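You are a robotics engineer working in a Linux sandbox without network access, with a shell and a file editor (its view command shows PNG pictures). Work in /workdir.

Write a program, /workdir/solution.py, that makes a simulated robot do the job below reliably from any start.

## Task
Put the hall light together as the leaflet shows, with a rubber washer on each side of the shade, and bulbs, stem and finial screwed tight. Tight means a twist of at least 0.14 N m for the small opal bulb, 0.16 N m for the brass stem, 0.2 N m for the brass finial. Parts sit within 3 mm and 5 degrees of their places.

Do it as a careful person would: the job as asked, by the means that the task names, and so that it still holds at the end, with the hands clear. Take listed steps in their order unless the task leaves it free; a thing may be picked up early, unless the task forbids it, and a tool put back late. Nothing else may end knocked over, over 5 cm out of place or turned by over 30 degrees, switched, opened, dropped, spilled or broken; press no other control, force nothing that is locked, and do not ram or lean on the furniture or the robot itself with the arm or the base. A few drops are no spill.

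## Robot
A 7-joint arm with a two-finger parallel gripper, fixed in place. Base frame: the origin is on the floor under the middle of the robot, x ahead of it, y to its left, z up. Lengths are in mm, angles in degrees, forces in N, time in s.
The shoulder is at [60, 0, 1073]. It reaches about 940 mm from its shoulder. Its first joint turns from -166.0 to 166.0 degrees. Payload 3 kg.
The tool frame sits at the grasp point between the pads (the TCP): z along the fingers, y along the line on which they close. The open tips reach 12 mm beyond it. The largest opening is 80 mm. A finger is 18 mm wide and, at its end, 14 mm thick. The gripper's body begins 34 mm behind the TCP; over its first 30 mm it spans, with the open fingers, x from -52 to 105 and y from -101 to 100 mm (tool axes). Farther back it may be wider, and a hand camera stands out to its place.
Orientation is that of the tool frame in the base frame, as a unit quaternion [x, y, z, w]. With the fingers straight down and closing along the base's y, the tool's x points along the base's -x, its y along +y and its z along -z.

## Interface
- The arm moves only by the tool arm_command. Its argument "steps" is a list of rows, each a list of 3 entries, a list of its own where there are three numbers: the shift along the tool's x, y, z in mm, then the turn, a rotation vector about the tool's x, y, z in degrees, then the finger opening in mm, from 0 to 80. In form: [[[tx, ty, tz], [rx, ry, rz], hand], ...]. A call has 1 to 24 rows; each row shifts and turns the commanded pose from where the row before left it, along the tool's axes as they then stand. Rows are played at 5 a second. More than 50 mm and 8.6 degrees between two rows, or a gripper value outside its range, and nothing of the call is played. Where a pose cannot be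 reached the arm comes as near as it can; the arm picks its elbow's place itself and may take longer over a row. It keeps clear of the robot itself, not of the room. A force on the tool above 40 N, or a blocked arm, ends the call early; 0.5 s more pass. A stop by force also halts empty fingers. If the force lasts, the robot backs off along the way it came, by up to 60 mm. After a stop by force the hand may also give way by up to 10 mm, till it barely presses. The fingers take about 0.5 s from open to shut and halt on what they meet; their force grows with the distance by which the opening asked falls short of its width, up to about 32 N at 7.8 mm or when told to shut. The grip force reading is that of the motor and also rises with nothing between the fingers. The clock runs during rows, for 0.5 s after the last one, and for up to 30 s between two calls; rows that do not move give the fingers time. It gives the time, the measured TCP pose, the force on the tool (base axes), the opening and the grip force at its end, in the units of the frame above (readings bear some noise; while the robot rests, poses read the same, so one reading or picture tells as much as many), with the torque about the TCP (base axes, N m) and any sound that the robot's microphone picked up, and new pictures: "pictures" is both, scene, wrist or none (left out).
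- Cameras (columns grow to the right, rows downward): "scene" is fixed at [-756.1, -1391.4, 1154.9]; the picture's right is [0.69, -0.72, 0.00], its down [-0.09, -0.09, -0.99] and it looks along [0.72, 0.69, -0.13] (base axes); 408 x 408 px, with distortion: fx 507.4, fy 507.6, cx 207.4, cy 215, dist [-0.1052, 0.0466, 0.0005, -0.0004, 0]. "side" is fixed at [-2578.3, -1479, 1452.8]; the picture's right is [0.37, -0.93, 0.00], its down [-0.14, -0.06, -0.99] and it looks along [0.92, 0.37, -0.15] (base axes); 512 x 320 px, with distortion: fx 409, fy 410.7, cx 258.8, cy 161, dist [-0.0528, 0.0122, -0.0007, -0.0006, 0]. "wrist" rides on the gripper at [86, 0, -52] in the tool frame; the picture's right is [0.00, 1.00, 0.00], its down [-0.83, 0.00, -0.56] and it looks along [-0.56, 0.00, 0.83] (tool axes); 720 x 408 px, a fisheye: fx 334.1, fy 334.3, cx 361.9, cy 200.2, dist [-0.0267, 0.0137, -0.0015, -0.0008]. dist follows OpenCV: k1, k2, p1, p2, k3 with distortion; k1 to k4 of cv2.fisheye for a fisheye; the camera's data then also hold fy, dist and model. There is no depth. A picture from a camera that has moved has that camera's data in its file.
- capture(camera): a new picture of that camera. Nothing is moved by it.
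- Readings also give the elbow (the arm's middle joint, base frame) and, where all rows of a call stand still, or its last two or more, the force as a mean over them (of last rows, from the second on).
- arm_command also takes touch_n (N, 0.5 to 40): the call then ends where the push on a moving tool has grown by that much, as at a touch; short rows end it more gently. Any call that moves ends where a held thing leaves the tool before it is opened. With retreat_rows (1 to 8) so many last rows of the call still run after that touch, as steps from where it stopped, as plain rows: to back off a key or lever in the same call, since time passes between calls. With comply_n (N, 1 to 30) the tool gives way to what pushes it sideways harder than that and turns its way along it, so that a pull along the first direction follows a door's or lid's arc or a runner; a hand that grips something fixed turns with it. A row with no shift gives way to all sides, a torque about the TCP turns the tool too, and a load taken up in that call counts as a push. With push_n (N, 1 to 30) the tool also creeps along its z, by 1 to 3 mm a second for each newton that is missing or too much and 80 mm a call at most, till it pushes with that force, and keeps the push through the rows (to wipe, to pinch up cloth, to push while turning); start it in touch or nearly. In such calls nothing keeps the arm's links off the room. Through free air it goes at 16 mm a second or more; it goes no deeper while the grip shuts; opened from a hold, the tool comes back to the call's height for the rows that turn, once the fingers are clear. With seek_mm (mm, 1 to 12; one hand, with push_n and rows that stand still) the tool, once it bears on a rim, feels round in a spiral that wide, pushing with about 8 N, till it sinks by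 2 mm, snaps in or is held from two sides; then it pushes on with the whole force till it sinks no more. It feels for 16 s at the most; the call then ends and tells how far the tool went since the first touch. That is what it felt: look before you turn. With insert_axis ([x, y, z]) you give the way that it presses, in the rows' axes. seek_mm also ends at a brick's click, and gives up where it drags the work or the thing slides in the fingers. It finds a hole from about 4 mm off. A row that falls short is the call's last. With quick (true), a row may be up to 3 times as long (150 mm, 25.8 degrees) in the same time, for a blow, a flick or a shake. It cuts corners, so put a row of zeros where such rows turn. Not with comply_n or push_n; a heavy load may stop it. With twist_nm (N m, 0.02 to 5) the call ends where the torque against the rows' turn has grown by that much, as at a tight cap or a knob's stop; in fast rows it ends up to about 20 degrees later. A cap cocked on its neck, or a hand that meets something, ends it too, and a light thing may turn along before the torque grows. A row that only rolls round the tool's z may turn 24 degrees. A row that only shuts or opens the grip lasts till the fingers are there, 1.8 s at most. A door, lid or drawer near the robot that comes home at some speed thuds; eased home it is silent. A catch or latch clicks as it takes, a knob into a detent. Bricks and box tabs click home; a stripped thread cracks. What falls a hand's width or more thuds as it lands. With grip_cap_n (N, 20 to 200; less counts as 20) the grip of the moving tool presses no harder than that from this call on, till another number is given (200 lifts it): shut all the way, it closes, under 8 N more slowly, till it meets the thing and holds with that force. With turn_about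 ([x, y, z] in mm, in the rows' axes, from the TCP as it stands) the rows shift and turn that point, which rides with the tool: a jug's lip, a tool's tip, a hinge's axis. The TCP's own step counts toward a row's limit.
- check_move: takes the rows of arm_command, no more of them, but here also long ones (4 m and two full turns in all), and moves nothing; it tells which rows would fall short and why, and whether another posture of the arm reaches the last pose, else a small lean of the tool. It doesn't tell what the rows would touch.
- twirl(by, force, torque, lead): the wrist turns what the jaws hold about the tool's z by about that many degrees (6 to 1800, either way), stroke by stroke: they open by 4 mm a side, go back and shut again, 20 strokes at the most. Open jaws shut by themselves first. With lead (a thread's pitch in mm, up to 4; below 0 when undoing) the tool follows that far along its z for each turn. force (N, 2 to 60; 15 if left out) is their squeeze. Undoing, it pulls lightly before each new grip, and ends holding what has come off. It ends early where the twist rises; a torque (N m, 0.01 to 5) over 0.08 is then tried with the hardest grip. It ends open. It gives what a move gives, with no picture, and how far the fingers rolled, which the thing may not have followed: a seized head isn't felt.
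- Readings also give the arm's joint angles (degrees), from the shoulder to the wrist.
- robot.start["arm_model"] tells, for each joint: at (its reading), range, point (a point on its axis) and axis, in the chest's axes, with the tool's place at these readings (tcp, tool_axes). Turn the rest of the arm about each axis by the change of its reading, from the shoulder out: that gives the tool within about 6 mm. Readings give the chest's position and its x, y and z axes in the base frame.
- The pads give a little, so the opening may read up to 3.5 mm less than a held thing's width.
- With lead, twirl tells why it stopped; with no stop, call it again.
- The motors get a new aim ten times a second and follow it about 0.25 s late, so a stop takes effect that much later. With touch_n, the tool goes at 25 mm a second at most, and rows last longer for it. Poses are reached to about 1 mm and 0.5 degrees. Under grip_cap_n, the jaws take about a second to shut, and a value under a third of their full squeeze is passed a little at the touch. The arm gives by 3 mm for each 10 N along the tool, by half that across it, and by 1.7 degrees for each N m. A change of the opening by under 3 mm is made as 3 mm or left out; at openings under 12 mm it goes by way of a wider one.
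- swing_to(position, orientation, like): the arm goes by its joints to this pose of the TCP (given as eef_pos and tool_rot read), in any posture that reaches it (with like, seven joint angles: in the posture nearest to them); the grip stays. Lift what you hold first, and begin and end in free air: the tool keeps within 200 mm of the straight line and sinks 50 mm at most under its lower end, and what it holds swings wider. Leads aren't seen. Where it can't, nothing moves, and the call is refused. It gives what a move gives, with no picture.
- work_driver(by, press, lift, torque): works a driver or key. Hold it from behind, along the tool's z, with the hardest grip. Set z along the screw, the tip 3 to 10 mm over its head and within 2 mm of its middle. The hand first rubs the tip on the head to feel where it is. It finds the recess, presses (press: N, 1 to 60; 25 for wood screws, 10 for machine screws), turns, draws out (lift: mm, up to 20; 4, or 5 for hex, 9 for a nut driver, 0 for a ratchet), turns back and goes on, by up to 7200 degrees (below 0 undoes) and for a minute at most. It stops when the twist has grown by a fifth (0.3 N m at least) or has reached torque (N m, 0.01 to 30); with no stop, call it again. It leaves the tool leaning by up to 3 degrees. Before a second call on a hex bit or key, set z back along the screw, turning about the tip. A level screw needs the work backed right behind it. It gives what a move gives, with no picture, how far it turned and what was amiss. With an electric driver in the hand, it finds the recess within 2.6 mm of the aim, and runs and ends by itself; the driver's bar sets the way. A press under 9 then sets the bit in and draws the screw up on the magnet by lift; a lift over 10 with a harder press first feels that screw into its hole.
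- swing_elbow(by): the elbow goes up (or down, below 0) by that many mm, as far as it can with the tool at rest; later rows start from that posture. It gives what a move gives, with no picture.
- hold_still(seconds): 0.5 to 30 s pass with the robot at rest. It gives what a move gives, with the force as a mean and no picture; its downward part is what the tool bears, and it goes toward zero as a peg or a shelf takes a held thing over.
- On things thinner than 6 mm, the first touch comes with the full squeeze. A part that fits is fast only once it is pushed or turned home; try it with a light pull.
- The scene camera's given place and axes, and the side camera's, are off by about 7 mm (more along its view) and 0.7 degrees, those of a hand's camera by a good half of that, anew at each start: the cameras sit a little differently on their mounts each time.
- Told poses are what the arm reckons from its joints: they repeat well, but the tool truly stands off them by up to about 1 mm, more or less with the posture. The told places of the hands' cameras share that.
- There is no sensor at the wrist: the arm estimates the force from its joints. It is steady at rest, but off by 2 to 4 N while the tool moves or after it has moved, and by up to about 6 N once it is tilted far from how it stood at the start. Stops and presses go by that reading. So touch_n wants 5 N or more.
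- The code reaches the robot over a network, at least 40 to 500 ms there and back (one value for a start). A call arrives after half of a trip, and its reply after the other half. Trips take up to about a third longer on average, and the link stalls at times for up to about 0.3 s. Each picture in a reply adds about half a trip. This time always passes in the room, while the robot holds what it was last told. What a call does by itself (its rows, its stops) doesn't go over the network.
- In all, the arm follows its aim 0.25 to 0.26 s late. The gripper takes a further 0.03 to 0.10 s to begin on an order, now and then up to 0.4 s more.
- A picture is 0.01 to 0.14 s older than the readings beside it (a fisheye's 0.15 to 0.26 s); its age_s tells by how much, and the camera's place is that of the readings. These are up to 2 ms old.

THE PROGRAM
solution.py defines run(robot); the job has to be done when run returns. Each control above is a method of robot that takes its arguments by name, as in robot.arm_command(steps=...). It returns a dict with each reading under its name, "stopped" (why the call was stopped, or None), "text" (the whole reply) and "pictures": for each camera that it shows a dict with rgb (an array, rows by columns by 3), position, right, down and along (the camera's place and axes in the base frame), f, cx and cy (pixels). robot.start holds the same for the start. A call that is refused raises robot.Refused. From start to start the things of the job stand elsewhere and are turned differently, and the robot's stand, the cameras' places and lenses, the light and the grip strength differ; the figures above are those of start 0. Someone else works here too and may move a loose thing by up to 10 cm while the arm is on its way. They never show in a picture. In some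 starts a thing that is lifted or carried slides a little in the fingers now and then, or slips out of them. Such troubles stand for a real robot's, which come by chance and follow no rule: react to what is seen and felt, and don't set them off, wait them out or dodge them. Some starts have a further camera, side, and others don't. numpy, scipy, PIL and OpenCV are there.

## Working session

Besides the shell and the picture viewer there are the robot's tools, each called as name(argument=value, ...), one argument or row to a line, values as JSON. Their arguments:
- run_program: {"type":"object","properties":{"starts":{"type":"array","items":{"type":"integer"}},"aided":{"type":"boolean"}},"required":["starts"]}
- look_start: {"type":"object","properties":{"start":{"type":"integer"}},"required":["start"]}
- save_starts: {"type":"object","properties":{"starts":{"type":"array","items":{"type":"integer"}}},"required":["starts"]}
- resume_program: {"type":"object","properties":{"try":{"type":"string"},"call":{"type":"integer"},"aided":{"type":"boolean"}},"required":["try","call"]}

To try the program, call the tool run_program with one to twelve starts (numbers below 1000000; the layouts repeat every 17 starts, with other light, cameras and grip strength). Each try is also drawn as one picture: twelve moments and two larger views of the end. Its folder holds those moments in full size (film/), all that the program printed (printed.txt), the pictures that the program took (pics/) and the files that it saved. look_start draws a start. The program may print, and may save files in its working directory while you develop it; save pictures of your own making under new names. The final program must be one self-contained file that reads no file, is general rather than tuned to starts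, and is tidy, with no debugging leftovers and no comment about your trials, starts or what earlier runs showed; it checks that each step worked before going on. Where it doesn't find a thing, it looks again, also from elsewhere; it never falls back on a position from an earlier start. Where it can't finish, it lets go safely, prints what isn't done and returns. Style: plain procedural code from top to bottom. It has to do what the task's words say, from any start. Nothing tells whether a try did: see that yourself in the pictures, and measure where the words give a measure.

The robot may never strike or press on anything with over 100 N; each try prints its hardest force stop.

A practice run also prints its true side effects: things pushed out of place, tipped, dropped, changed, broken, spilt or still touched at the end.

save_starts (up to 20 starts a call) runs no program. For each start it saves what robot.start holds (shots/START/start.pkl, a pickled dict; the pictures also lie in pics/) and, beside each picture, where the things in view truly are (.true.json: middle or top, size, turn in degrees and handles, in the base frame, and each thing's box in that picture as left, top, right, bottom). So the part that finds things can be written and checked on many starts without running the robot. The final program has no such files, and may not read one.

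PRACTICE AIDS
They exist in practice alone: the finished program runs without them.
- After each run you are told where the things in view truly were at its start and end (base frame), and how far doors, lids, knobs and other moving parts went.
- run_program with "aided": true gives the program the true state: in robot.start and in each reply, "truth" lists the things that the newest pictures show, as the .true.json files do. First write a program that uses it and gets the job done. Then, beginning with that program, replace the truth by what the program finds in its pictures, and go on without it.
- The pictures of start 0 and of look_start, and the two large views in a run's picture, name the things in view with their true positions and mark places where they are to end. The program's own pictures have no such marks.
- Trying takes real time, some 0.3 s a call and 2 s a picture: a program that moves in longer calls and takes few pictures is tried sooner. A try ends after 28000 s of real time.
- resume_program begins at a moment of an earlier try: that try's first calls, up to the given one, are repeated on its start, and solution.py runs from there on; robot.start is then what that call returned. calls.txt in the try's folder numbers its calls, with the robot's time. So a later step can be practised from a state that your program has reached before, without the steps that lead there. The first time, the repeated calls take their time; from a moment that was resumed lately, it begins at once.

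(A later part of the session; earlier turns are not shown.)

```bash
cd /workdir && ls && wc -l src/*.py && cat src/10_base.py src/20_vision.py
```

```text
__pycache__
b.sh
cal4.npy
dev.py
devhook.py
fit0.py
fit1.py
found.pkl
geo.py
kin.py
last.sh
lib0.py
m.py
mont.py
pics
runs
shots
solution.py
src
start0
t1.py
t2.py
t3.py
t4.py
t5.py
t6.py
t7.py
t8.py
t9.py
truth.py
v
x.py
  141 src/10_base.py
  179 src/20_vision.py
  138 src/30_arm.py
  141 src/40_pan.py
   98 src/50_parts.py
  177 src/60_plan.py
  874 total
"""Assemble the hall light: bulbs, stem, washer, shade, washer, trim disc, finial.

All parts are bodies of revolution. A pose is a pair (foot, axis): the middle of the end that
finally points down, and the unit vector from there along the part. Lengths are in mm.
"""
from types import SimpleNamespace

import cv2
import numpy as np
from scipy.optimize import least_squares
from scipy.spatial.transform import Rotation

UP = np.array([0.0, 0.0, 1.0])

# colour: its class in pictures. grip, width: the height at which it is gripped, and its width there.
# depths: how far beyond the TCP that point may be held. rests: the slopes of its axis at rest.
# profile: its outline as (radius, height) from the foot.
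PARTS = {
    "shade": dict(colour="white", grip=112, width=52, depths=(7,), rests=(90,), profile=[
        (0, 0), (94.7, 0), (94.7, 48), (80, 54), (80, 90), (54, 95), (54, 103), (26, 106), (26, 118), (0, 118)]),
    "bulb": dict(colour="white", grip=56, width=47, depths=(1,), rests=(13, 90), profile=[
        (0, 0), (5, 0), (12.3, 4.5), (12.3, 20), (13.2, 21), (14.4, 27), (17.3, 34), (20.8, 42), (23, 49),
        (23.5, 56), (22.2, 64), (17.6, 72), (9.3, 77.8), (0, 79.8)]),
    "stem": dict(colour="brass", grip=102, width=30, depths=(3, 6, 9), rests=(6, 90), profile=[
        (0, 0), (3.8, 0), (4.9, 1.2), (4.9, 96), (14.8, 96), (14.8, 108), (4.9, 108), (4.9, 140.5), (3.5, 142),
        (0, 142)]),
    "disc": dict(colour="brass", grip=3.5, width=44, depths=(6, 8, 10), rests=(90,), profile=[
        (0, 0), (21.8, 0), (21.8, 7), (15, 9.7), (6, 11), (0, 11)]),
    "finial": dict(colour="brass", grip=6, width=27, depths=(4, 7.5, 10), rests=(90, -21), profile=[
        (0, 0), (13.3, 0), (13.3, 12), (9, 15.5), (5, 18), (5, 21), (7.3, 25), (4.8, 29.5), (0, 32)]),
    "washer": dict(colour="black", grip=2, width=32, depths=(7, 9, 10.8), rests=(90,), profile=[
        (0, 0), (15.9, 0), (15.9, 4), (0, 4)]),
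    "pan": dict(colour="brass", grip=10, profile=[
        (0, 0), (114.3, 0), (115.6, 3), (115.6, 7.5), (112, 14), (104, 22.7), (0, 22.7)]),
}

# The leaflet's steps. seat: where the foot ends, in the pan's frame. mouth: the foot's height where the
# part meets its hole or the stem. For screwed parts, thread is (mm screwed in, pitch, N m to tighten to).
STEPS = [
    dict(name="left bulb", kind="bulb", seat=(0, 45, 13.5), mouth=34, thread=(11, 3.6, 0.28)),
    dict(name="right bulb", kind="bulb", seat=(0, -45, 13.5), mouth=34, thread=(11, 3.6, 0.28)),
    dict(name="stem", kind="stem", seat=(0, 0, 10), mouth=22, thread=(4, 1.0, 0.3)),
    dict(name="lower washer", kind="washer", seat=(0, 0, 118), mouth=152, thread=None),
    dict(name="shade", kind="shade", seat=(0, 0, 8), mouth=38, thread=None),
    dict(name="upper washer", kind="washer", seat=(0, 0, 126), mouth=152, thread=None),
    dict(name="trim disc", kind="disc", seat=(0, 0, 130), mouth=152, thread=None),
    dict(name="finial", kind="finial", seat=(0, 0, 141), mouth=152, thread=(5, 1.0, 0.35)),
]

# Holes in the pan's frame: the middle of the mouth and its radius.
SOCKETS = [(np.array([0.0, 45.0, 34.0]), 13.2), (np.array([0.0, -45.0, 34.0]), 13.2)]
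BOSS = (np.array([0.0, 0.0, 22.0]), 5.1)

# The board in the frame that the pan has at first: x away from the robot, y to the left.
BOARD_SPAN = ((-200, 140), (-420, 420))
BOARD_THICKNESS = 12

# Upright cylinders as (x, y, radius, height): the board's rings, tube and pegs, and what stands in the pan.
BOARD_POSTS = [(-130, 190, 21, 16), (-130, 275, 21, 16), (70, 185, 12, 35), (70, 275, 12, 8), (70, 275, 4, 26),
               (-30, 190, 8, 8), (-30, 190, 4, 20), (-30, 260, 8, 8), (-30, 260, 4, 20)]
PAN_POSTS = [(0, 0, 116, 12), (0, 0, 110, 23), (0, 0, 99, 5), (0, 45, 19, 34), (0, -45, 19, 34), (0, 0, 10, 22)]

# The hand camera in the tool frame; the columns are its right, down and viewing directions.
CAMERA_AT = np.array([86.5, 0.0, -52.0])
CAMERA_AXES = np.array([[0, -0.8268, -0.5625], [1, 0, 0], [0, -0.5625, 0.8268]])

# Boxes around the hand as (x, y, z) spans in the tool frame; the fingers' y counts from the pad's face.
HAND_BOXES = [((-24, 24), (-104, 104), (-60, -32)), ((-33, 33), (-104, 104), (-105, -60)),
              ((-54, -28), (-19, 19), (-84, -40)), ((25, 85), (-14, 14), (-102, -66)),
              ((76, 106), (-17, 17), (-88, -44)), ((106, 121), (-17, 17), (-88, -54)),
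              ((-60, 60), (-60, 60), (-260, -105))]
FINGER_BOXES = [((-9, 9), (0, 14), (-8, 12)), ((-10, 10), (2, 22), (-18, -8)), ((-11, 11), (8, 32), (-40, -18))]

job = SimpleNamespace(mount=np.zeros(6), fitted=[], loose=[], held=None)


# ---------------------------------------------------------------- geometry

def unit(v):
    v = np.asarray(v, float)
    return v / (np.linalg.norm(v, axis=-1, keepdims=True) + 1e-12)


def turn(rotvec):
    return Rotation.from_rotvec(rotvec, degrees=True).as_matrix()


def heading(azimuth, elevation=0.0):
    a, e = np.broadcast_arrays(np.radians(azimuth), np.radians(elevation))
    return np.stack([np.cos(a) * np.cos(e), np.sin(a) * np.cos(e), np.sin(e)], -1)


def azimuth_of(v):
    return np.degrees(np.arctan2(v[..., 1], v[..., 0]))


def angle_between(a, b):
    return np.degrees(np.arccos(np.clip(np.sum(unit(a) * unit(b), -1), -1, 1)))


def turn_onto(a, b):
    """The least rotation that takes direction a to direction b."""
    return turn(unit(np.cross(a, b)) * angle_between(a, b)[..., None])


def frame(z, x):
    """Axes with the given z, and with x as near to the given one as can be."""
    z = unit(z)
    x = unit(x - z * (z @ x))
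    return np.column_stack([x, np.cross(z, x), z])


def frame_about(axis):
    return frame(axis, np.eye(3)[np.argmin(np.abs(axis))])


def radius_at(kind, height):
    r, h = np.array(PARTS[kind]["profile"], float).T
    return np.interp(height, h + 1e-4 * np.arange(len(h)), r, left=-1, right=-1)


def surface(kind, pose, step):
    """Points on a part, ring by ring, at most about one step apart."""
    foot, axis = pose
    profile = np.array(PARTS[kind]["profile"], float)
    rings = np.vstack([np.linspace(a, b, int(np.linalg.norm(b - a) / step) + 1, endpoint=False)
                       for a, b in zip(profile, profile[1:])] + [profile[-1]])
    count = max(16, int(2 * np.pi * profile[:, 0].max() / step))
    circle = heading(np.arange(count) * 360 / count) @ frame_about(axis).T
    return foot + rings[:, 1, None, None] * axis + rings[:, 0, None, None] * circle


def grip_point(kind, pose):
    return pose[0] + PARTS[kind]["grip"] * pose[1]


def resting(kind, floor, axis):
    """The pose with this axis that touches a level floor and has its grip point over the given spot."""
    foot = floor - PARTS[kind]["grip"] * axis * [1, 1, 0]
    r, h = np.array(PARTS[kind]["profile"], float).T
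    return foot - UP * np.min(h * axis[2] - r * np.hypot(*axis[:2])), axis


# ---------------------------------------------------------------- pictures

def aim_view(view, mount):
    """Put the camera where it really is: its told place plus the error of its mount."""
    view["eye"] = view["told_eye"] + view["told_axes"] @ mount[:3]
    view["axes"] = view["told_axes"] @ turn(mount[3:])


def project(view, points):
    q = (points - view["eye"]) @ view["axes"]
    r = np.hypot(q[..., 0], q[..., 1]) + 1e-9
    t = np.minimum(np.arctan2(r, q[..., 2]), 1.45)
    k = view["dist"]
    scale = t * (1 + t ** 2 * (k[0] + t ** 2 * (k[1] + t ** 2 * (k[2] + t ** 2 * k[3])))) / r
    return np.stack([view["cx"] + view["f"] * scale * q[..., 0], view["cy"] + view["fy"] * scale * q[..., 1]], -1)


def sample(image, pixels):
    flat = pixels.reshape(-1, 2).astype(np.float32)
    padded = np.concatenate([flat, np.zeros((-len(flat) % 512, 2), np.float32)]).reshape(-1, 512, 2)
    values = cv2.remap(image, padded, None, cv2.INTER_LINEAR).reshape((-1,) + image.shape[2:])
    return values[:len(flat)].reshape(pixels.shape[:-1] + image.shape[2:])


def box_corners(x, y, z):
    return np.array([(a, b, c) for a in x for b in y for c in z], float)


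def clear_mask(view, opening):
    """1 where the picture shows the room rather than the hand or the lens's dark rim."""
    mask = np.zeros(view["rgb"].shape[:2], np.uint8)
    cv2.circle(mask, (int(view["cx"]), int(view["cy"])), int(1.05 * view["f"]), 1, -1)
    mask[:2] = mask[-2:] = 0
    for side in (-1, 1):
        def box(x, y, z):
            return box_corners(x, side * (opening / 2 + np.array(y)), z)
        pad = box((-10, 10), (-1, 15), (-10, 13))
        link = np.vstack([box((-10, 10), (2, 15), (-8,)), box((-12, 12), (8, 31), (-25, -40))])
        body = box_corners((-20, 25), (side * 20, side * 100), (-33, -40))
        for solid in (pad, link, body):
            pixels = project(view, view["tcp"] + solid @ view["rot"].T)
            cv2.fillConvexPoly(mask, cv2.convexHull(pixels.astype(np.int32)), 0)
    return mask.astype(np.float32)


def make_view(picture, tcp, rot, opening):
    view = {key: picture[key] for key in ("f", "fy", "cx", "cy", "dist")}
    axes = np.column_stack([picture[key] for key in ("right", "down", "along")])
    view.update(told_eye=np.array(picture["position"], float), told_axes=Rotation.from_matrix(axes).as_matrix(),
                tcp=tcp, rot=rot, rgb=cv2.GaussianBlur(picture["rgb"].astype(np.float32), (0, 0), 0.6))
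    aim_view(view, job.mount)
    view["clear"] = view["free"] = clear_mask(view, opening)
    classify(view)
    return view


def ramp(x, zero, one):
    return np.clip((x - zero) / (one - zero), 0, 1).astype(np.float32)


def classify(view):
    """Sort pixels by warmth (yellow over blue), which shadows hardly change."""
    red, green, blue = np.moveaxis(view["rgb"] + 4, 2, 0)
    warmth = np.log((red + green) / 2 / blue)
    light = (red + green + blue) / 3
    clear = view["clear"] > 0
    woody = clear & (warmth > 0.22) & (warmth < 0.65) & (light > 70)
    bluish = clear & (warmth > -0.55) & (warmth < -0.15) & (light > 60)
    wood = np.median(warmth[woody]) if woody.sum() > 3000 else 0.4
    bench = np.median(warmth[bluish]) if bluish.sum() > 3000 else wood - 0.68
    level = np.median(light[woody]) if woody.sum() > 3000 else 160
    grey = wood - 0.5 * (wood - bench)
    neutral = ramp(warmth, wood - 0.08, grey + 0.08) * ramp(warmth, bench + 0.08, grey - 0.14)
    view["white"] = neutral * ramp(light, 0.3 * level, 0.5 * level)
    view["black"] = ramp(warmth, wood - 0.08, grey + 0.05) * ramp(light, 0.6 * level, 0.45 * level)
    view["brass"] = ramp(warmth, wood + 0.15, wood + 0.45)
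    view["wood"] = ramp(np.abs(warmth - wood), 0.22, 0.12)
    view["bench"] = ramp(np.abs(warmth - bench), 0.2, 0.1)
    view["dark"] = (1.5 * np.log(255 / light)).astype(np.float32)


# ---------------------------------------------------------------- fitting outlines to pictures

def outline(kind, pose, view):
    """Points on a part's outline as the view sees it, with their outward normals."""
    foot, axis = pose
    profile = np.array(PARTS[kind]["profile"], float)
    axes = frame(axis, view["eye"] - foot + 1e-6)
    eye = (view["eye"] - foot) @ axes
    gap = max(0.6, 2.5 * np.linalg.norm(eye) / view["f"])
    sides = np.diff(profile, axis=0)
    facing = unit(sides[:, ::-1] * [1, -1])
    points, normals = [], []

    def around(radial, axial, phi):
        return np.column_stack(np.broadcast_arrays(radial * np.cos(phi), radial * np.sin(phi), axial))

    for i, ((r, h), (nr, nh)) in enumerate(zip(profile, facing)):
        lean = nr * r + nh * (h - eye[2])
        if abs(lean) < abs(nr) * eye[0]:
            count = max(1, int(np.linalg.norm(sides[i]) / gap))
            along = profile[i] + np.outer((np.arange(count) + 0.5) / count, sides[i])
            for phi in np.arccos(lean / (nr * eye[0])) * np.array([[1.0], [-1.0]]):
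                points.append(around(along[:, 0], along[:, 1], phi))
                normals.append(np.repeat(around(nr, nh, phi), count, 0))
        if i:
            phi = np.arange(0, 2 * np.pi, gap / r)
            ring, one, two = around(r, h, phi), around(*facing[i - 1], phi), around(nr, nh, phi)
            a, b = np.sum(one * (ring - eye), 1), np.sum(two * (ring - eye), 1)
            points.append(ring[a * b < 0])
            normals.append(unit(np.abs(b)[:, None] * one + np.abs(a)[:, None] * two)[a * b < 0])
    points, normals = np.vstack(points), np.vstack(normals)
    reach = np.linspace(-1, 1, 90)[:, None, None] * min(profile[-1, 1] + 2 * profile[:, 0].max(), 130)
    rays = points + 0.4 * normals + reach * unit(points - eye)
    outer = ~(np.hypot(rays[..., 0], rays[..., 1]) < radius_at(kind, rays[..., 2])).any(0)
    return foot + points[outer] @ axes.T, normals[outer] @ axes.T


def rim(centre, radius, view, axis=UP):
    """Points on a circle, with the normals that point outward in the picture."""
    axes = frame_about(axis)
    radial = heading(np.arange(0, 360, 7.5)) @ axes.T
    points = centre + radius * radial
    normals = unit(np.cross(np.cross(axis, radial), points - view["eye"]))
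    return points, normals * np.sign(np.sum(normals * radial, 1))[:, None]


def find_edges(view, points, normals, colour, reach):
    """Search along the normals for where the colour ends: (spots, weights, in view, mm per pixel)."""
    size = np.linalg.norm(points - view["eye"], axis=1) / view["f"]
    steps = np.arange(-reach - 2, reach + 2.1, 0.5)
    pixels = project(view, points[:, None] + normals[:, None] * (size[:, None] * steps)[..., None])
    share, rgb, clear = (sample(view[key], pixels) for key in (colour, "rgb", "clear"))
    drop = np.clip(share[:, :-8] - share[:, 8:], 0, 1) * (clear[:, :-8] * clear[:, 8:] > 0.9)
    slope = np.linalg.norm(rgb[:, 3:-5] - rgb[:, 5:-3], axis=2)
    steps = steps[4:-4]
    score = drop * slope * np.exp(-0.5 * (steps / reach) ** 2)
    rows, best = np.arange(len(points)), np.clip(score.argmax(1), 1, len(steps) - 2)
    a, b, c = (score[rows, best + k] for k in (-1, 0, 1))
    shift = steps[best] + 0.25 * np.clip((c - a) / np.maximum(2 * b - a - c, 1e-6), -1, 1)
    weights = ramp(drop[rows, best], 0.1, 0.5) * (b >= np.maximum(a, c))
    return points + normals * (size * shift)[:, None], weights, clear[:, clear.shape[1] // 2] > 0.9, size


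def fit_part(kind, pose, views, slack=(8.0, 8.0, 8.0), lean=20.0, reaches=(10, 7, 5, 3, 2.5, 2)):
    """Move a pose until the part's outline lies on the pictures' edges.

    slack (mm, along the base axes) and lean (degrees) say how far the given pose may be off.
    Returns the pose and the share of the outline in view that found an edge.
    """
    part = PARTS[kind]
    middle0, axis0 = pose[0] + part["grip"] * pose[1], pose[1]
    middle, axis, quality = middle0, axis0, 0.0
    for reach in reaches:
        across = frame_about(axis)[:, :2]
        rows, misses, weights, seen = [], [], [], 0
        for view in views:
            points, normals = outline(kind, (middle - part["grip"] * axis, axis), view)
            spots, weight, visible, size = find_edges(view, points, normals, part["colour"], reach)
            lever = np.radians(np.cross(points - middle, normals) @ across)
            rows.append(np.column_stack([normals / size[:, None], lever / size[:, None], np.ones(len(size))]))
            misses.append(np.sum((spots - points) * normals, 1) / size)
            weights.append(weight * visible)
            seen += visible.sum()
        rows, misses, weights = np.vstack(rows), np.concatenate(misses), np.concatenate(weights)
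        if seen < 20:
            return pose, 0.0
        stiffness = 3.0 / np.array([*slack, lean, lean, 0.15]) ** 2
        back = np.concatenate([middle0 - middle, np.degrees(np.cross(axis, axis0) @ across), [0]])
        step = np.zeros(6)
        for _ in range(6):
            trust = weights / (1 + ((misses - rows @ step) / (0.35 * reach)) ** 2) ** 2
            step = np.linalg.solve((rows.T * trust) @ rows + np.diag(stiffness),
                                   (rows.T * trust) @ misses + stiffness * back)
        middle, axis = middle + step[:3], turn(across @ step[3:5]) @ axis
        quality = np.sum(weights * (np.abs(misses - rows @ step) < 1.3)) / seen
    return (middle - part["grip"] * axis, axis), quality
```

```bash
cd /workdir && cat src/30_arm.py src/40_pan.py
```

```text
# ---------------------------------------------------------------- the arm

SHOULDER = np.array([60.0, 0.0, 1073.0])
FINGERS_DOWN = np.diag([-1.0, 1.0, -1.0])


def tool_axes(lean, yaw):
    """Fingers down, turned by yaw about the vertical, then tipped by the level rotation vector lean."""
    return turn(lean) @ turn(np.multiply.outer(yaw, UP)) @ FINGERS_DOWN


def lean_and_yaw(tcp, rot):
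    """The inverse of tool_axes, with the yaw on the branch that the last joint can reach."""
    lean = unit(np.cross(-UP, rot[..., 2])) * angle_between(-UP, rot[..., 2])[..., None]
    yaw = azimuth_of(-(turn(-lean) @ rot)[..., 0])
    outward = azimuth_of(tcp - SHOULDER)
    return lean, outward + (yaw - outward + 135) % 360 - 135


def upright(tcp, roll):
    """Fingers down, with the camera rolled by that much from the robot's side of the hand."""
    return tool_axes(np.zeros(3), azimuth_of(tcp - SHOULDER) + roll)


def path_through(poses, mm=40.0, degrees=7.5):
    """The poses one row apart that lead from the first given pose through the others."""
    path = []
    for (tcp0, rot0), (tcp1, rot1) in zip(poses, poses[1:]):
        (lean0, yaw0), (lean1, yaw1) = lean_and_yaw(tcp0, rot0), lean_and_yaw(tcp1, rot1)
        swing = np.hypot(np.linalg.norm(lean1 - lean0), yaw1 - yaw0)
        count = int(np.ceil(max(np.linalg.norm(tcp1 - tcp0) / mm, swing / degrees, 1e-3)))
        for s in np.arange(1, count + 1) / count:
            path.append((tcp0 + s * (tcp1 - tcp0), tool_axes(lean0 + s * (lean1 - lean0), yaw0 + s * (yaw1 - yaw0))))
    return path


def rows_for(start, path):
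    rows = []
    for (tcp0, rot0), (tcp1, rot1) in zip([start] + path, path):
        spin = Rotation.from_matrix(rot0.T @ rot1).as_rotvec(degrees=True)
        rows.append([((tcp1 - tcp0) @ rot0).tolist(), spin.tolist(), float(job.hand)])
    return rows


def read(reply, resync=False):
    """Keep a reply's readings. After a stop the commanded pose is where the tool stands."""
    job.reply = reply
    job.tcp = np.array(reply["eef_pos"], float)
    job.rot = Rotation.from_quat(reply["tool_rot"]).as_matrix()
    job.opening = reply["opening"]
    if resync or reply["stopped"] or np.linalg.norm(job.tcp - job.aim[0]) > 8:
        job.aim = (job.tcp, job.rot)
    return reply


def move(*poses, mm=40.0, degrees=7.5, rest=0, **options):
    """Go through the poses, then stand for so many rows. Returns False where the move was stopped."""
    path = path_through([job.aim, *poses], mm, degrees)
    path += (path or [job.aim])[-1:] * rest
    while path:
        batch, path = path[:24], path[24:]
        rows = rows_for(job.aim, batch)
        job.aim = batch[-1]
        if read(job.robot.arm_command(steps=rows, **options))["stopped"]:
            return False
    return True


def shift(offset, **options):
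    return move((job.aim[0] + offset, job.aim[1]), **options)


def fingers(opening, **options):
    job.hand = min(opening, 80.0)
    move(rest=2, **options)


def look():
    """A picture from the hand camera; the arm must have come to rest."""
    reply = job.robot.capture(camera="wrist")
    return make_view(reply["pictures"]["wrist"], job.tcp, job.rot, job.opening)


def forward(joints):
    """Tool poses for rows of joint angles, with the joints' axes and a point on each."""
    model = job.robot.start["arm_model"]
    rot = np.tile(np.eye(3), (len(joints), 1, 1))
    origin = np.tile(np.array(job.robot.start["chest position"], float), (len(joints), 1))
    axes, points = [], []
    for i in range(7):
        axis, point = unit(model["axis"][i]), np.array(model["point"][i])
        spin, angle = np.cross(np.eye(3), axis), np.radians(joints[:, i, None, None] - model["at"][i])
        axes.append(rot @ axis)
        points.append(origin + rot @ point)
        rot = rot @ (np.eye(3) + np.sin(angle) * spin + (1 - np.cos(angle)) * (spin @ spin))
        origin = points[-1] - rot @ point
    tool = Rotation.from_matrix(np.array(model["tool_axes"]).T).as_matrix()
    return origin + rot @ np.array(model["tcp"]), rot @ tool, np.stack(axes, 1), np.stack(points, 1)


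def postures(poses):
    """Elbow-up joint angles for tool poses, and by how many mm each falls short."""
    tcp, rot = (np.array(column) for column in zip(*poses))
    joints = np.tile([0.0, 25.0, 0.0, 110.0, 0.0, 45.0, 0.0], (len(poses), 1))
    joints[:, 0] = azimuth_of(tcp - SHOULDER)
    joints[:, 6] = joints[:, 0] - lean_and_yaw(tcp, rot)[1]
    for _ in range(24):
        at, facing, axes, points = forward(joints)
        error = np.hstack([tcp - at, 100 * np.cross(facing, rot, axis=1).sum(2)])
        rates = np.concatenate([np.cross(axes, at[:, None] - points), 200 * axes], 2)
        rates[:, 2] = 0
        normal = rates @ rates.transpose(0, 2, 1) + 100 * np.eye(7)
        step = np.degrees(np.linalg.solve(normal, rates @ error[..., None])[..., 0])
        joints += step / np.maximum(1, np.abs(step).max(1, keepdims=True) / 20)
        joints[:, 3] = np.maximum(joints[:, 3], 27)
    return joints, np.linalg.norm(error, axis=1)


def strain(poses):
    """For each tool pose, 0 where the arm takes it with ease, 10 and more where it should not try."""
    joints, short = postures(poses)
    elbow, twist, bend, roll = joints[:, 3:].T
    excess = np.array([(45 - elbow) / 10, (elbow - 160) / 4, (np.abs(twist) - 70) / 14, (14 - bend) / 6,
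                       (roll - 70) / 10, (-175 - roll) / 8, (short - 1) / 0.5])
    return np.minimum(np.sum(np.maximum(excess, 0) ** 2, 0), 100)


def raise_elbow():
    """Twirling winds the elbow aside; swing it back up. The hand must be in free air."""
    if abs(job.reply["joint angles"][2]) > 20:
        tcp, rot = job.aim
        try:
            read(job.robot.swing_to(position=tcp.tolist(), orientation=Rotation.from_matrix(rot).as_quat().tolist(),
                                    like=postures([job.aim])[0][0].tolist()), resync=True)
        except job.robot.Refused:
            read(job.robot.swing_elbow(by=100), resync=True)


# ---------------------------------------------------------------- finding the pan and the board

def on_pan(spot):
    return job.pan + turn(job.pan_yaw * UP) @ spot


def top_views(views, points, colours):
    """For each colour class, how much of it the views agree on at these points of a level grid."""
    totals, weights = np.zeros((len(colours),) + points.shape[:-1], np.float32), 1e-4
    for view in views:
        pixels = project(view, points)
        ray = view["eye"] - points
        weight = sample(view["free"], pixels) * (300 * ray[..., 2] / np.sum(ray * ray, -1)) ** 2
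        totals += [weight * sample(view[colour], pixels) for colour in colours]
        weights = weights + weight
    return (totals / weights).astype(np.float32)


def level_grid(x, y, z=0.0):
    return np.stack(np.broadcast_arrays(*np.meshgrid(x, y, indexing="ij"), z), -1).astype(np.float32)


def matching(image, pattern):
    return cv2.filter2D(image, -1, pattern.astype(np.float32), borderType=cv2.BORDER_CONSTANT)


def spot_pan(views, heights):
    """The best place for a brass ring of the pan's size, and how well it fits."""
    radius = np.linalg.norm(level_grid(np.arange(-144, 145, 4), np.arange(-144, 145, 4)), axis=2)
    ring, outside, inside, plate = (mask / mask.sum() for mask in (
        abs(radius - 107) < 7, abs(radius - 131) < 9, abs(radius - 81) < 11, radius < 90))
    best, place = 0.0, None
    for height in heights:
        grid = level_grid(np.arange(-200, 1050, 4), np.arange(-950, 950, 4), height + 12)
        brass, white = top_views(views, grid, ("brass", "white"))
        score = matching(brass, ring - outside - inside) * ramp(matching(white, plate), 0, 0.4)
        if score.max() > best:
            best, place = score.max(), grid[np.unravel_index(score.argmax(), score.shape)] - 12 * UP
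    return place, best


def spot_sockets(views, centre):
    """The turn of the pan that puts its sockets on dark spots and its label on a yellow one."""
    yaws = np.arange(0.0, 360.0, 2.0)
    patch = level_grid([-5, 0, 5], [-5, 0, 5]).reshape(-1, 3)

    def seen(colour, spot):
        points = centre + (spot + patch) @ turn(np.outer(yaws, UP)).transpose(0, 2, 1)
        return top_views(views, points, (colour,))[0].mean(1)

    return yaws[np.argmax(sum(seen("dark", spot) for spot, _ in SOCKETS) + seen("brass", np.array([-55, 0, 4])))]


def fit_pan(views, centre, yaw, holes, calibrate=False, reaches=(10, 7, 5, 3, 2, 2)):
    """Fit the pan's outline and its open holes, and the camera's mount too if asked.

    Returns the pan's centre and turn, and the share of those edges in view that were found.
    """
    start = np.concatenate([centre, [yaw], job.mount])
    slack = np.array([30, 30, 20, 20, 4, 4, 8, 0.5, 0.5, 0.5] if calibrate else [30, 30, 0.05, 20] + [1e-3] * 6)
    state, quality = start, 0.0

    def misses(state):
        rows = []
        for view, local, pixels, normals, _ in edges:
            aim_view(view, state[4:])
            rows.append(np.sum((project(view, state[:3] + local @ turn(state[3] * UP).T) - pixels) * normals, 1))
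        return np.concatenate(rows)

    for reach in reaches:
        axes, edges, seen = turn(state[3] * UP), [], 0
        for view in views:
            aim_view(view, state[4:])
            points, normals = outline("pan", (state[:3], UP), view)
            lines = [(points[::4], normals[::4], "brass", 0.15 if holes else 1.0)]
            lines += [(*rim(state[:3] + axes @ spot, radius, view), "dark", radius / 13) for spot, radius in holes]
            for points, normals, colour, worth in lines:
                spots, weights, visible, _ = find_edges(view, points, normals, colour, reach)
                across = unit(project(view, points + normals) - project(view, points))
                edges.append((view, (points - state[:3]) @ axes, project(view, spots), across, worth * weights * visible))
                seen += worth * visible.sum()
        weights = np.concatenate([edge[-1] for edge in edges])
        for _ in range(4):
            now = misses(state)
            rates = np.column_stack([(misses(state + 0.01 * step) - now) / 0.01 for step in np.eye(10)])
            trust = weights / (1 + (now / (0.4 * reach)) ** 2) ** 2
            state = state - np.linalg.solve((rates.T * trust) @ rates + np.diag(3 / slack ** 2),
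                                            (rates.T * trust) @ now + 3 * (state - start) / slack ** 2)
        quality = np.sum(weights * (np.abs(misses(state)) < 1.3)) / max(seen, 30)
    if calibrate:
        job.mount = state[4:]
    return state[:3], state[3], quality


def watching(target, rot, height):
    """The pose with these tool axes, this high over the target, that has it in the middle of the picture."""
    tcp, ray = target - rot @ CAMERA_AT, rot @ CAMERA_AXES[:, 2]
    return tcp + ray * (target[2] + height - tcp[2]) / ray[2], rot


def look_from(pose):
    if not move(pose, rest=2):
        raise RuntimeError("the arm was stopped on its way to a viewpoint")
    return look()


def find_pan():
    """Find the pan, and learn from several sides of it how the camera really sits on the hand."""
    views = [make_view(job.robot.start["pictures"]["wrist"], job.tcp, job.rot, job.opening)]
    heights = SHOULDER[2] - np.arange(220, 441, 20)
    centre, score = spot_pan(views, heights)
    for azimuth in (20, -25, -65, 60):
        if score < 0.55:
            tcp = SHOULDER + 400 * heading(azimuth)
            views.append(look_from((tcp, upright(tcp, 0))))
            centre, score = spot_pan(views, heights)
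    if score < 0.3:
        raise RuntimeError("the pan is nowhere to be seen")
    views = [look_from(watching(centre, upright(centre, roll), 250)) for roll in (0, 70)]
    centre, _ = spot_pan(views, centre[2] + np.arange(-40, 41, 8))
    centre, yaw, _ = fit_pan(views, centre, spot_sockets(views, centre), SOCKETS + [BOSS], reaches=(10, 7, 5))
    stations = [(90, 35, 160), (170, 0, 150), (170, 30, 170), (110, 0, 125), (30, 0, 125), (-55, 0, 125), (-40, 30, 160)]
    poses = [watching(centre, upright(centre, roll) @ turn([0, pitch, 0]), height) for roll, pitch, height in stations]
    views += [look_from(pose) for pose, cost in zip(poses, strain(poses)) if cost < 3]
    job.pan, job.pan_yaw, quality = fit_pan(views, centre, yaw, SOCKETS + [BOSS], calibrate=True)
    if quality < 0.6:
        raise RuntimeError("the pan's sockets can't be made out")
    job.board, job.board_axes = job.pan, turn(job.pan_yaw * UP)


def overview():
    """Pictures of the whole board from high above."""
    views = []
    for a, b, facing in ((-250, -200, 0), (-250, 110, 0), (-250, 300, 20), (-40, 130, 90), (-40, -110, 90)):
        yaw = azimuth_of(job.board_axes[:, 0]) + facing
        out = job.board + job.board_axes @ [a, b, 0] + CAMERA_AT[0] * heading(yaw) - SHOULDER
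        tcp = SHOULDER + heading(azimuth_of(out)) * np.clip(np.hypot(*out[:2]), 330, 700) + (out[2] + 270) * UP
        views.append(look_from((tcp, tool_axes(np.zeros(3), yaw))))
    return views
```

```bash
cd /workdir && cat src/50_parts.py src/60_plan.py
```

```text
# ---------------------------------------------------------------- finding the loose parts

def silhouette(view, kind, pose):
    mask = np.zeros(view["clear"].shape, np.uint8)
    rings = np.round(project(view, surface(kind, pose, 12)) * 4).astype(np.int32)
    for one, two in zip(rings, rings[1:]):
        cv2.fillConvexPoly(mask, cv2.convexHull(np.vstack([one, two])), 1, shift=2)
    return mask


def explain(views, kind, pose):
    """Take a known part's pixels out of the search for others."""
    for view in views:
        view["free"] = view["free"] * (1 - cv2.dilate(silhouette(view, kind, pose), np.ones((5, 5))))


def evidence(kind, pose, views):
    """How much more of the part's colour there is inside its silhouettes than just around them."""
    sums = np.zeros((2, 3))
    for view in views:
        mask = silhouette(view, kind, pose)
        inside = cv2.erode(mask, np.ones((3, 3))) > 0
        around = cv2.dilate(mask, np.ones((11, 11))) > cv2.dilate(mask, np.ones((3, 3)))
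        for row, region in zip(sums, (inside, around)):
            free = view["free"][region]
            row += [np.sum(free * view[PARTS[kind]["colour"]][region]), free.sum(), view["clear"][region].sum()]
    inside, around = sums[:, 0] / (sums[:, 1] + 20)
    return (inside - 0.6 * around) * ramp(sums[0, 1] / (sums[0, 2] + 1), 0.15, 0.5)


def on_board(points):
    return (points - job.board) @ job.board_axes


def floor_under(points):
    """The height of the board, or of the bench beside it."""
    a, b, _ = np.moveaxis(on_board(points), -1, 0)
    return job.board[2] - BOARD_THICKNESS * ((a < BOARD_SPAN[0][0]) | (a > BOARD_SPAN[0][1]) | (abs(b) > BOARD_SPAN[1][1]))


def rating(kind, fit, views):
    """How well a fitted pose is borne out by the pictures, and by having something to rest on."""
    points = surface(kind, fit[0], 6)
    gap = np.min(points[..., 2] - floor_under(points))
    excess = max(-gap - 2, gap - (10 if kind in ("washer", "disc") else 4), 0)
    return fit[1] * evidence(kind, fit[0], views) * (0.5 + 0.5 * np.exp(-(excess / 5) ** 2))


def seeds(kind, views, count, step=2.5):
    """Rough poses at which the views show something of this part's colour and shape."""
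    flat = level_grid(np.arange(-330, 260, step), np.arange(-560, 600, step))
    grid = job.board + flat @ job.board_axes.T
    on_bench = flat[..., 0] > BOARD_SPAN[0][0] - (0 if kind == "shade" else 70)
    poses, scores, maps = [], [], {}
    for elevation in PARTS[kind]["rests"]:
        for azimuth in (0,) if elevation == 90 else range(0, 360, 9 if kind == "stem" else 30):
            points = surface(kind, resting(kind, np.zeros(3), heading(azimuth, elevation)), 2).reshape(-1, 3)
            radius = np.hypot(*points[:, :2].T)
            middle = points[:, 2].max() / 2 if elevation < 90 else np.median(points[radius > radius.max() - 1, 2])
            half = int(radius.max() / step) + 7
            mask = np.zeros((2 * half + 1, 2 * half + 1), np.uint8)
            mask[tuple(np.round(points[:, :2] / step + half).astype(int).T)] = 1
            band = cv2.dilate(mask, np.ones((9, 9))) - cv2.dilate(mask, np.ones((3, 3)))
            for floor in (-12, -2, 8):
                height = round((floor + middle) / 2) * 2
                if height not in maps:
                    maps[height] = top_views(views, grid + height * UP, (PARTS[kind]["colour"],))[0]
                score = matching(maps[height], mask / mask.sum() - band / band.sum()) * on_bench
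                peaks = (score >= cv2.dilate(score, np.ones((15, 15)))) & (score > max(0.12, 0.4 * score.max()))
                axis = job.board_axes @ heading(azimuth, elevation)
                poses += [(spot + floor * UP, axis) for spot in grid[peaks]]
                scores += list(score[peaks])
    chosen = []
    for spot, axis in (poses[i] for i in np.argsort(scores)[::-1]):
        near = [other for place, other in chosen if np.linalg.norm(place - spot) < 0.6 * PARTS[kind]["profile"][-1][1] + 20]
        if len(near) < 5 and all(angle_between(axis, other) > 55 for other in near):
            chosen.append((spot, axis))
            if len(chosen) == count:
                break
    return [resting(kind, *seed) for seed in chosen]


def find_parts(kind, views, wanted):
    """Up to so many loose parts of one kind, the surest first."""
    lies = len(PARTS[kind]["rests"]) > 1
    reaches = (20, 14, 9, 6, 4, 2) if kind == "shade" else (8, 6, 4, 3, 2)
    fits = [fit_part(kind, seed, views, lean=12 if lies else 2, reaches=reaches)
            for seed in seeds(kind, views, wanted * (12 if lies else 4))]
    found = []
    for _ in range(wanted):
        scores = [rating(kind, fit, views) for fit in fits]
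        DBG(kind,np.array(scores),fits)
        if max(scores, default=0) > 0.25:
            found.append(fits.pop(np.argmax(scores))[0])
            explain(views, kind, found[-1])
    return found


# ---------------------------------------------------------------- planning

MAP_CORNER, MAP_STEP = np.array([-420.0, -720.0]), 2.0
MARGINS, MARGIN_COSTS = (2, 5, 9, 16), np.array([100, 3, 1.2, 0.5])
PLAY = 11


def map_obstacles():
    """Heights of all that stands on the bench, grown sideways by each of the margins."""
    flat = level_grid(np.arange(MAP_CORNER[0], 580, MAP_STEP), np.arange(MAP_CORNER[1], 720, MAP_STEP))
    grid = job.board + flat @ job.board_axes.T
    height = floor_under(grid) - job.board[2]
    leaflet = np.minimum(1.7 * (flat[..., 0] - BOARD_SPAN[0][1]), 270)
    height = np.where((leaflet > 0) & (abs(flat[..., 1]) < 310), leaflet, height)
    for x, y, radius, top in BOARD_POSTS:
        height = np.where(np.hypot(flat[..., 0] - x, flat[..., 1] - y) < radius, top, height)
    for x, y, radius, top in PAN_POSTS:
        height = np.where(np.linalg.norm((grid - on_pan([x, y, 0]))[..., :2], axis=2) < radius, top, height)
    for kind, pose in job.loose + fitted_parts():
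        points = on_board(surface(kind, pose, 1.3).reshape(-1, 3))
        cells = np.clip(np.round((points[:, :2] - MAP_CORNER) / MAP_STEP), 0, np.array(height.shape) - 1)
        np.maximum.at(height, tuple(cells.astype(int).T), points[:, 2])
    discs = [np.linalg.norm(level_grid(*[np.arange(-8, 9) * MAP_STEP] * 2), axis=2) <= margin for margin in MARGINS]
    job.heights = np.dstack([cv2.dilate(height.astype(np.float32), disc.astype(np.uint8)) for disc in discs])


def fitted_parts():
    return [(step["kind"], (on_pan(step["seat"]), UP)) for step in job.fitted]


def box_points(box, step):
    spans = [np.linspace(low, high, int((high - low) / step) + 2) for low, high in box]
    points = np.stack(np.meshgrid(*spans), -1).reshape(-1, 3)
    return points[(points[..., None] == np.array(box)).any((1, 2))]


def hand_points(opening):
    finger = np.vstack([box_points(box, 5) for box in FINGER_BOXES]) + [0, opening / 2, 0]
    return np.vstack([finger, finger * [1, -1, 1]] + [box_points(box, 14 if box[2][1] > -100 else 30) for box in HAND_BOXES])


def headroom(poses, points):
    """For each tool pose and each margin, the least height of these tool points over the obstacles."""
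    tcp, rot = (np.array(column) for column in zip(*poses))
    local = points.astype(np.float32) @ (job.board_axes.T @ rot).transpose(0, 2, 1).astype(np.float32)
    local += on_board(tcp)[:, None]
    cells = np.clip((local[..., :2] - MAP_CORNER) / MAP_STEP + 0.5, 0, np.array(job.heights.shape[:2]) - 1).astype(int)
    return np.min(local[..., 2:] - job.heights[cells[..., 0], cells[..., 1]], axis=1)


def awkwardness(poses, opening):
    """What speaks against coming down from above to these poses: the arm's strain and the lack of room."""
    cost = np.maximum(strain(poses), strain([(tcp + 60 * UP, rot) for tcp, rot in poses]))
    easy = np.flatnonzero(cost < 12)
    for part in np.array_split(easy, len(easy) // 400 + 1) if len(easy) else ():
        cost[part] += (headroom([poses[i] for i in part], hand_points(opening)) < 0.6) @ MARGIN_COSTS
    return cost


def grasps(kind, pose):
    """Tool poses that grip the part, with what each costs by itself."""
    part, axis, middle = PARTS[kind], pose[1], grip_point(kind, pose)
    banks = (0,) if axis[2] > 0.9 else (-20, -10, 0, 10, 20)
    yaw, pitch, bank = (a.ravel() for a in np.meshgrid(np.arange(0, 360, 10.0), np.arange(-45, 51, 5.0), banks))
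    rot = tool_axes(np.zeros(3), yaw) @ turn(np.outer(pitch, [0, 1, 0])) @ turn(np.outer(bank, [1, 0, 0]))
    skew = 90 - angle_between(rot[..., 1], axis)
    rot = turn(unit(np.cross(axis, rot[..., 1])) * np.clip(skew, -5, 5)[:, None]) @ rot
    skew = np.maximum(np.abs(skew) - 5, 0)
    top = (part["profile"][-1][1] - part["grip"]) * (axis @ rot)
    poses, costs = [], []
    for rank, depth in enumerate(part["depths"]):
        clear = (top[:, 2] + depth > -31.5) | (np.abs(top[:, 0]) > 30)
        keep = clear & (skew <= (30 if kind == "bulb" and axis[2] < 0.9 else 0))
        poses += [(middle - depth * axes[:, 2], axes) for axes in rot[keep]]
        costs += list((0.4 * rank + 0.08 * skew + 0.05 * np.abs(bank) + (pitch / 45) ** 2)[keep])
    return poses, np.array(costs)


def in_tool(hand, pose):
    return (pose[0] - hand[0]) @ hand[1], pose[1] @ hand[1]


def in_room(hand, local):
    return hand[0] + hand[1] @ local[0], hand[1] @ local[1]


def attitudes(local, elevation, step=10):
    """Tool axes, all the way round the vertical, that give the held part's axis this slope."""
    axis = FINGERS_DOWN @ local[1]
    tip = turn_onto(axis, heading(azimuth_of(axis), elevation))
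    return turn(np.outer(np.arange(0, 360, step), UP)) @ tip @ FINGERS_DOWN


def plan_seating(step, local):
    """The best tool axes with which to bring the held part to its place, and their cost."""
    foot = on_pan([*step["seat"][:2], step["mouth"] - 8])
    poses = [(foot - rot @ local[0], rot) for rot in attitudes(local, 90)]
    cost = awkwardness(poses, PARTS[step["kind"]]["width"] + PLAY) + (angle_between(poses[0][1][:, 2], -UP) / 55) ** 2
    cost = cost + 0.1 * np.minimum(np.roll(cost, 1) + np.roll(cost, -1), 10)
    return poses[cost.argmin()][1], cost.min()


def plan_grasp(step, pose, stay=None):
    """The tool pose for picking the part up, and whether it can go to its place in that grip.

    Tool axes near those in stay are preferred.
    """
    kind = step["kind"]
    poses, costs = grasps(kind, pose)
    costs = costs + awkwardness(poses, PARTS[kind]["width"] + PLAY)
    if stay is not None:
        costs += ramp(Rotation.from_matrix(stay.T @ np.array([rot for _, rot in poses])).magnitude(), 0, 0.4)
    if costs.min() > 14:
        raise RuntimeError(f"there is no way to grip the {kind} where it is")
    totals, seating = np.full(len(costs), np.inf), {}
    for i in np.argsort(costs):
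        if costs[i] < min(totals.min(), costs.min() + 6):
            local = in_tool(poses[i], pose)
            grip = tuple(np.round(local[1] * 14))
            if grip not in seating:
                seating[grip] = plan_seating(step, local)[1]
            totals[i] = costs[i] + seating[grip]
    direct = totals.min() < costs.min() + 6
    DBG('plan',costs.min(),totals.min(),len(seating))
    return poses[np.argmin(totals if direct else costs)], direct


def plan_laying(kind, local):
    """A tool pose that lays the held part on a free spot, from where it is easy to take again."""
    spots = job.board + level_grid(np.arange(-160, 101, 26), np.arange(-360, 361, 30)).reshape(-1, 3) @ job.board_axes.T
    slopes = {90: 0, 70: 0.5, 55: 2, -21: 5} if kind == "finial" else {PARTS[kind]["rests"][0]: 0}
    solid = surface(kind, local, 10).reshape(-1, 3)
    hands, retakes, costs = [], [], []
    for slope, cost in slopes.items():
        for rot in attitudes(local, slope, 20):
            axis = rot @ local[1]
            offset = resting(kind, np.zeros(3), axis)[0] - rot @ local[0]
            poses = [(spot + offset, rot) for spot in spots]
            inside = np.all(floor_under((spots + offset)[:, None] + 1.2 * solid @ rot.T) == job.board[2], axis=1)
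            retake = frame(heading(azimuth_of(-axis), -52), -axis * [1, 1, 0]) if slope < 45 else None
            for i in np.flatnonzero(inside & (headroom(poses, solid)[:, -1] > -1)):
                middle = spots[i] + offset + rot @ grip_point(kind, local)
                hands.append((poses[i][0] + 5 * UP, rot))
                retakes.append((middle + 7 * UP, upright(middle, 45) if retake is None else retake))
                costs.append(cost + np.linalg.norm(middle - job.tcp) / 600 + abs(on_board(middle)[0] + 60) / 200)
    if not hands:
        raise RuntimeError(f"there is no free spot for the {kind}")
    opening = PARTS[kind]["width"] + PLAY
    costs = costs + awkwardness(hands, opening) + awkwardness(retakes, opening)
    DBG('lay',costs.min(),len(hands))
    tcp, rot = hands[costs.argmin()]
    return tcp - 5 * UP, rot


def plan_route(goal):
    """The lowest way to the goal that goes up, over everything in between, and down again."""
    points = hand_points(job.opening)
    if job.held:
        points = np.vstack([points, surface(*job.held, 8).reshape(-1, 3)])
    best, route = np.inf, None
    for lift in range(30, 331, 20):
        ends = [(np.append(tcp[:2], max(tcp[2], job.board[2] + lift)), rot) for tcp, rot in (job.aim, goal)]
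        halfway = (ends[0][0] + ends[1][0]) / 2
        level = tool_axes(np.zeros(3), np.mean([lean_and_yaw(*end)[1] for end in ends]))
        for extra, way in enumerate((ends, [ends[0], (halfway, level), ends[1]])):
            path = [way[0]] + path_through(way, 15, 6)
            room = headroom(path, points)
            ramp_in = np.minimum(np.arange(len(path)), np.arange(len(path))[::-1]) < 1
            short = np.maximum(14 - room[:, -1], 0)[~ramp_in].max(initial=0)
            cost = short + 0.5 * extra + lift / 100 + 0.3 * strain(path).max()
            if cost < best:
                best, route = cost, way
        if best < lift / 100 + 1:
            break
    return route + [goal]
```

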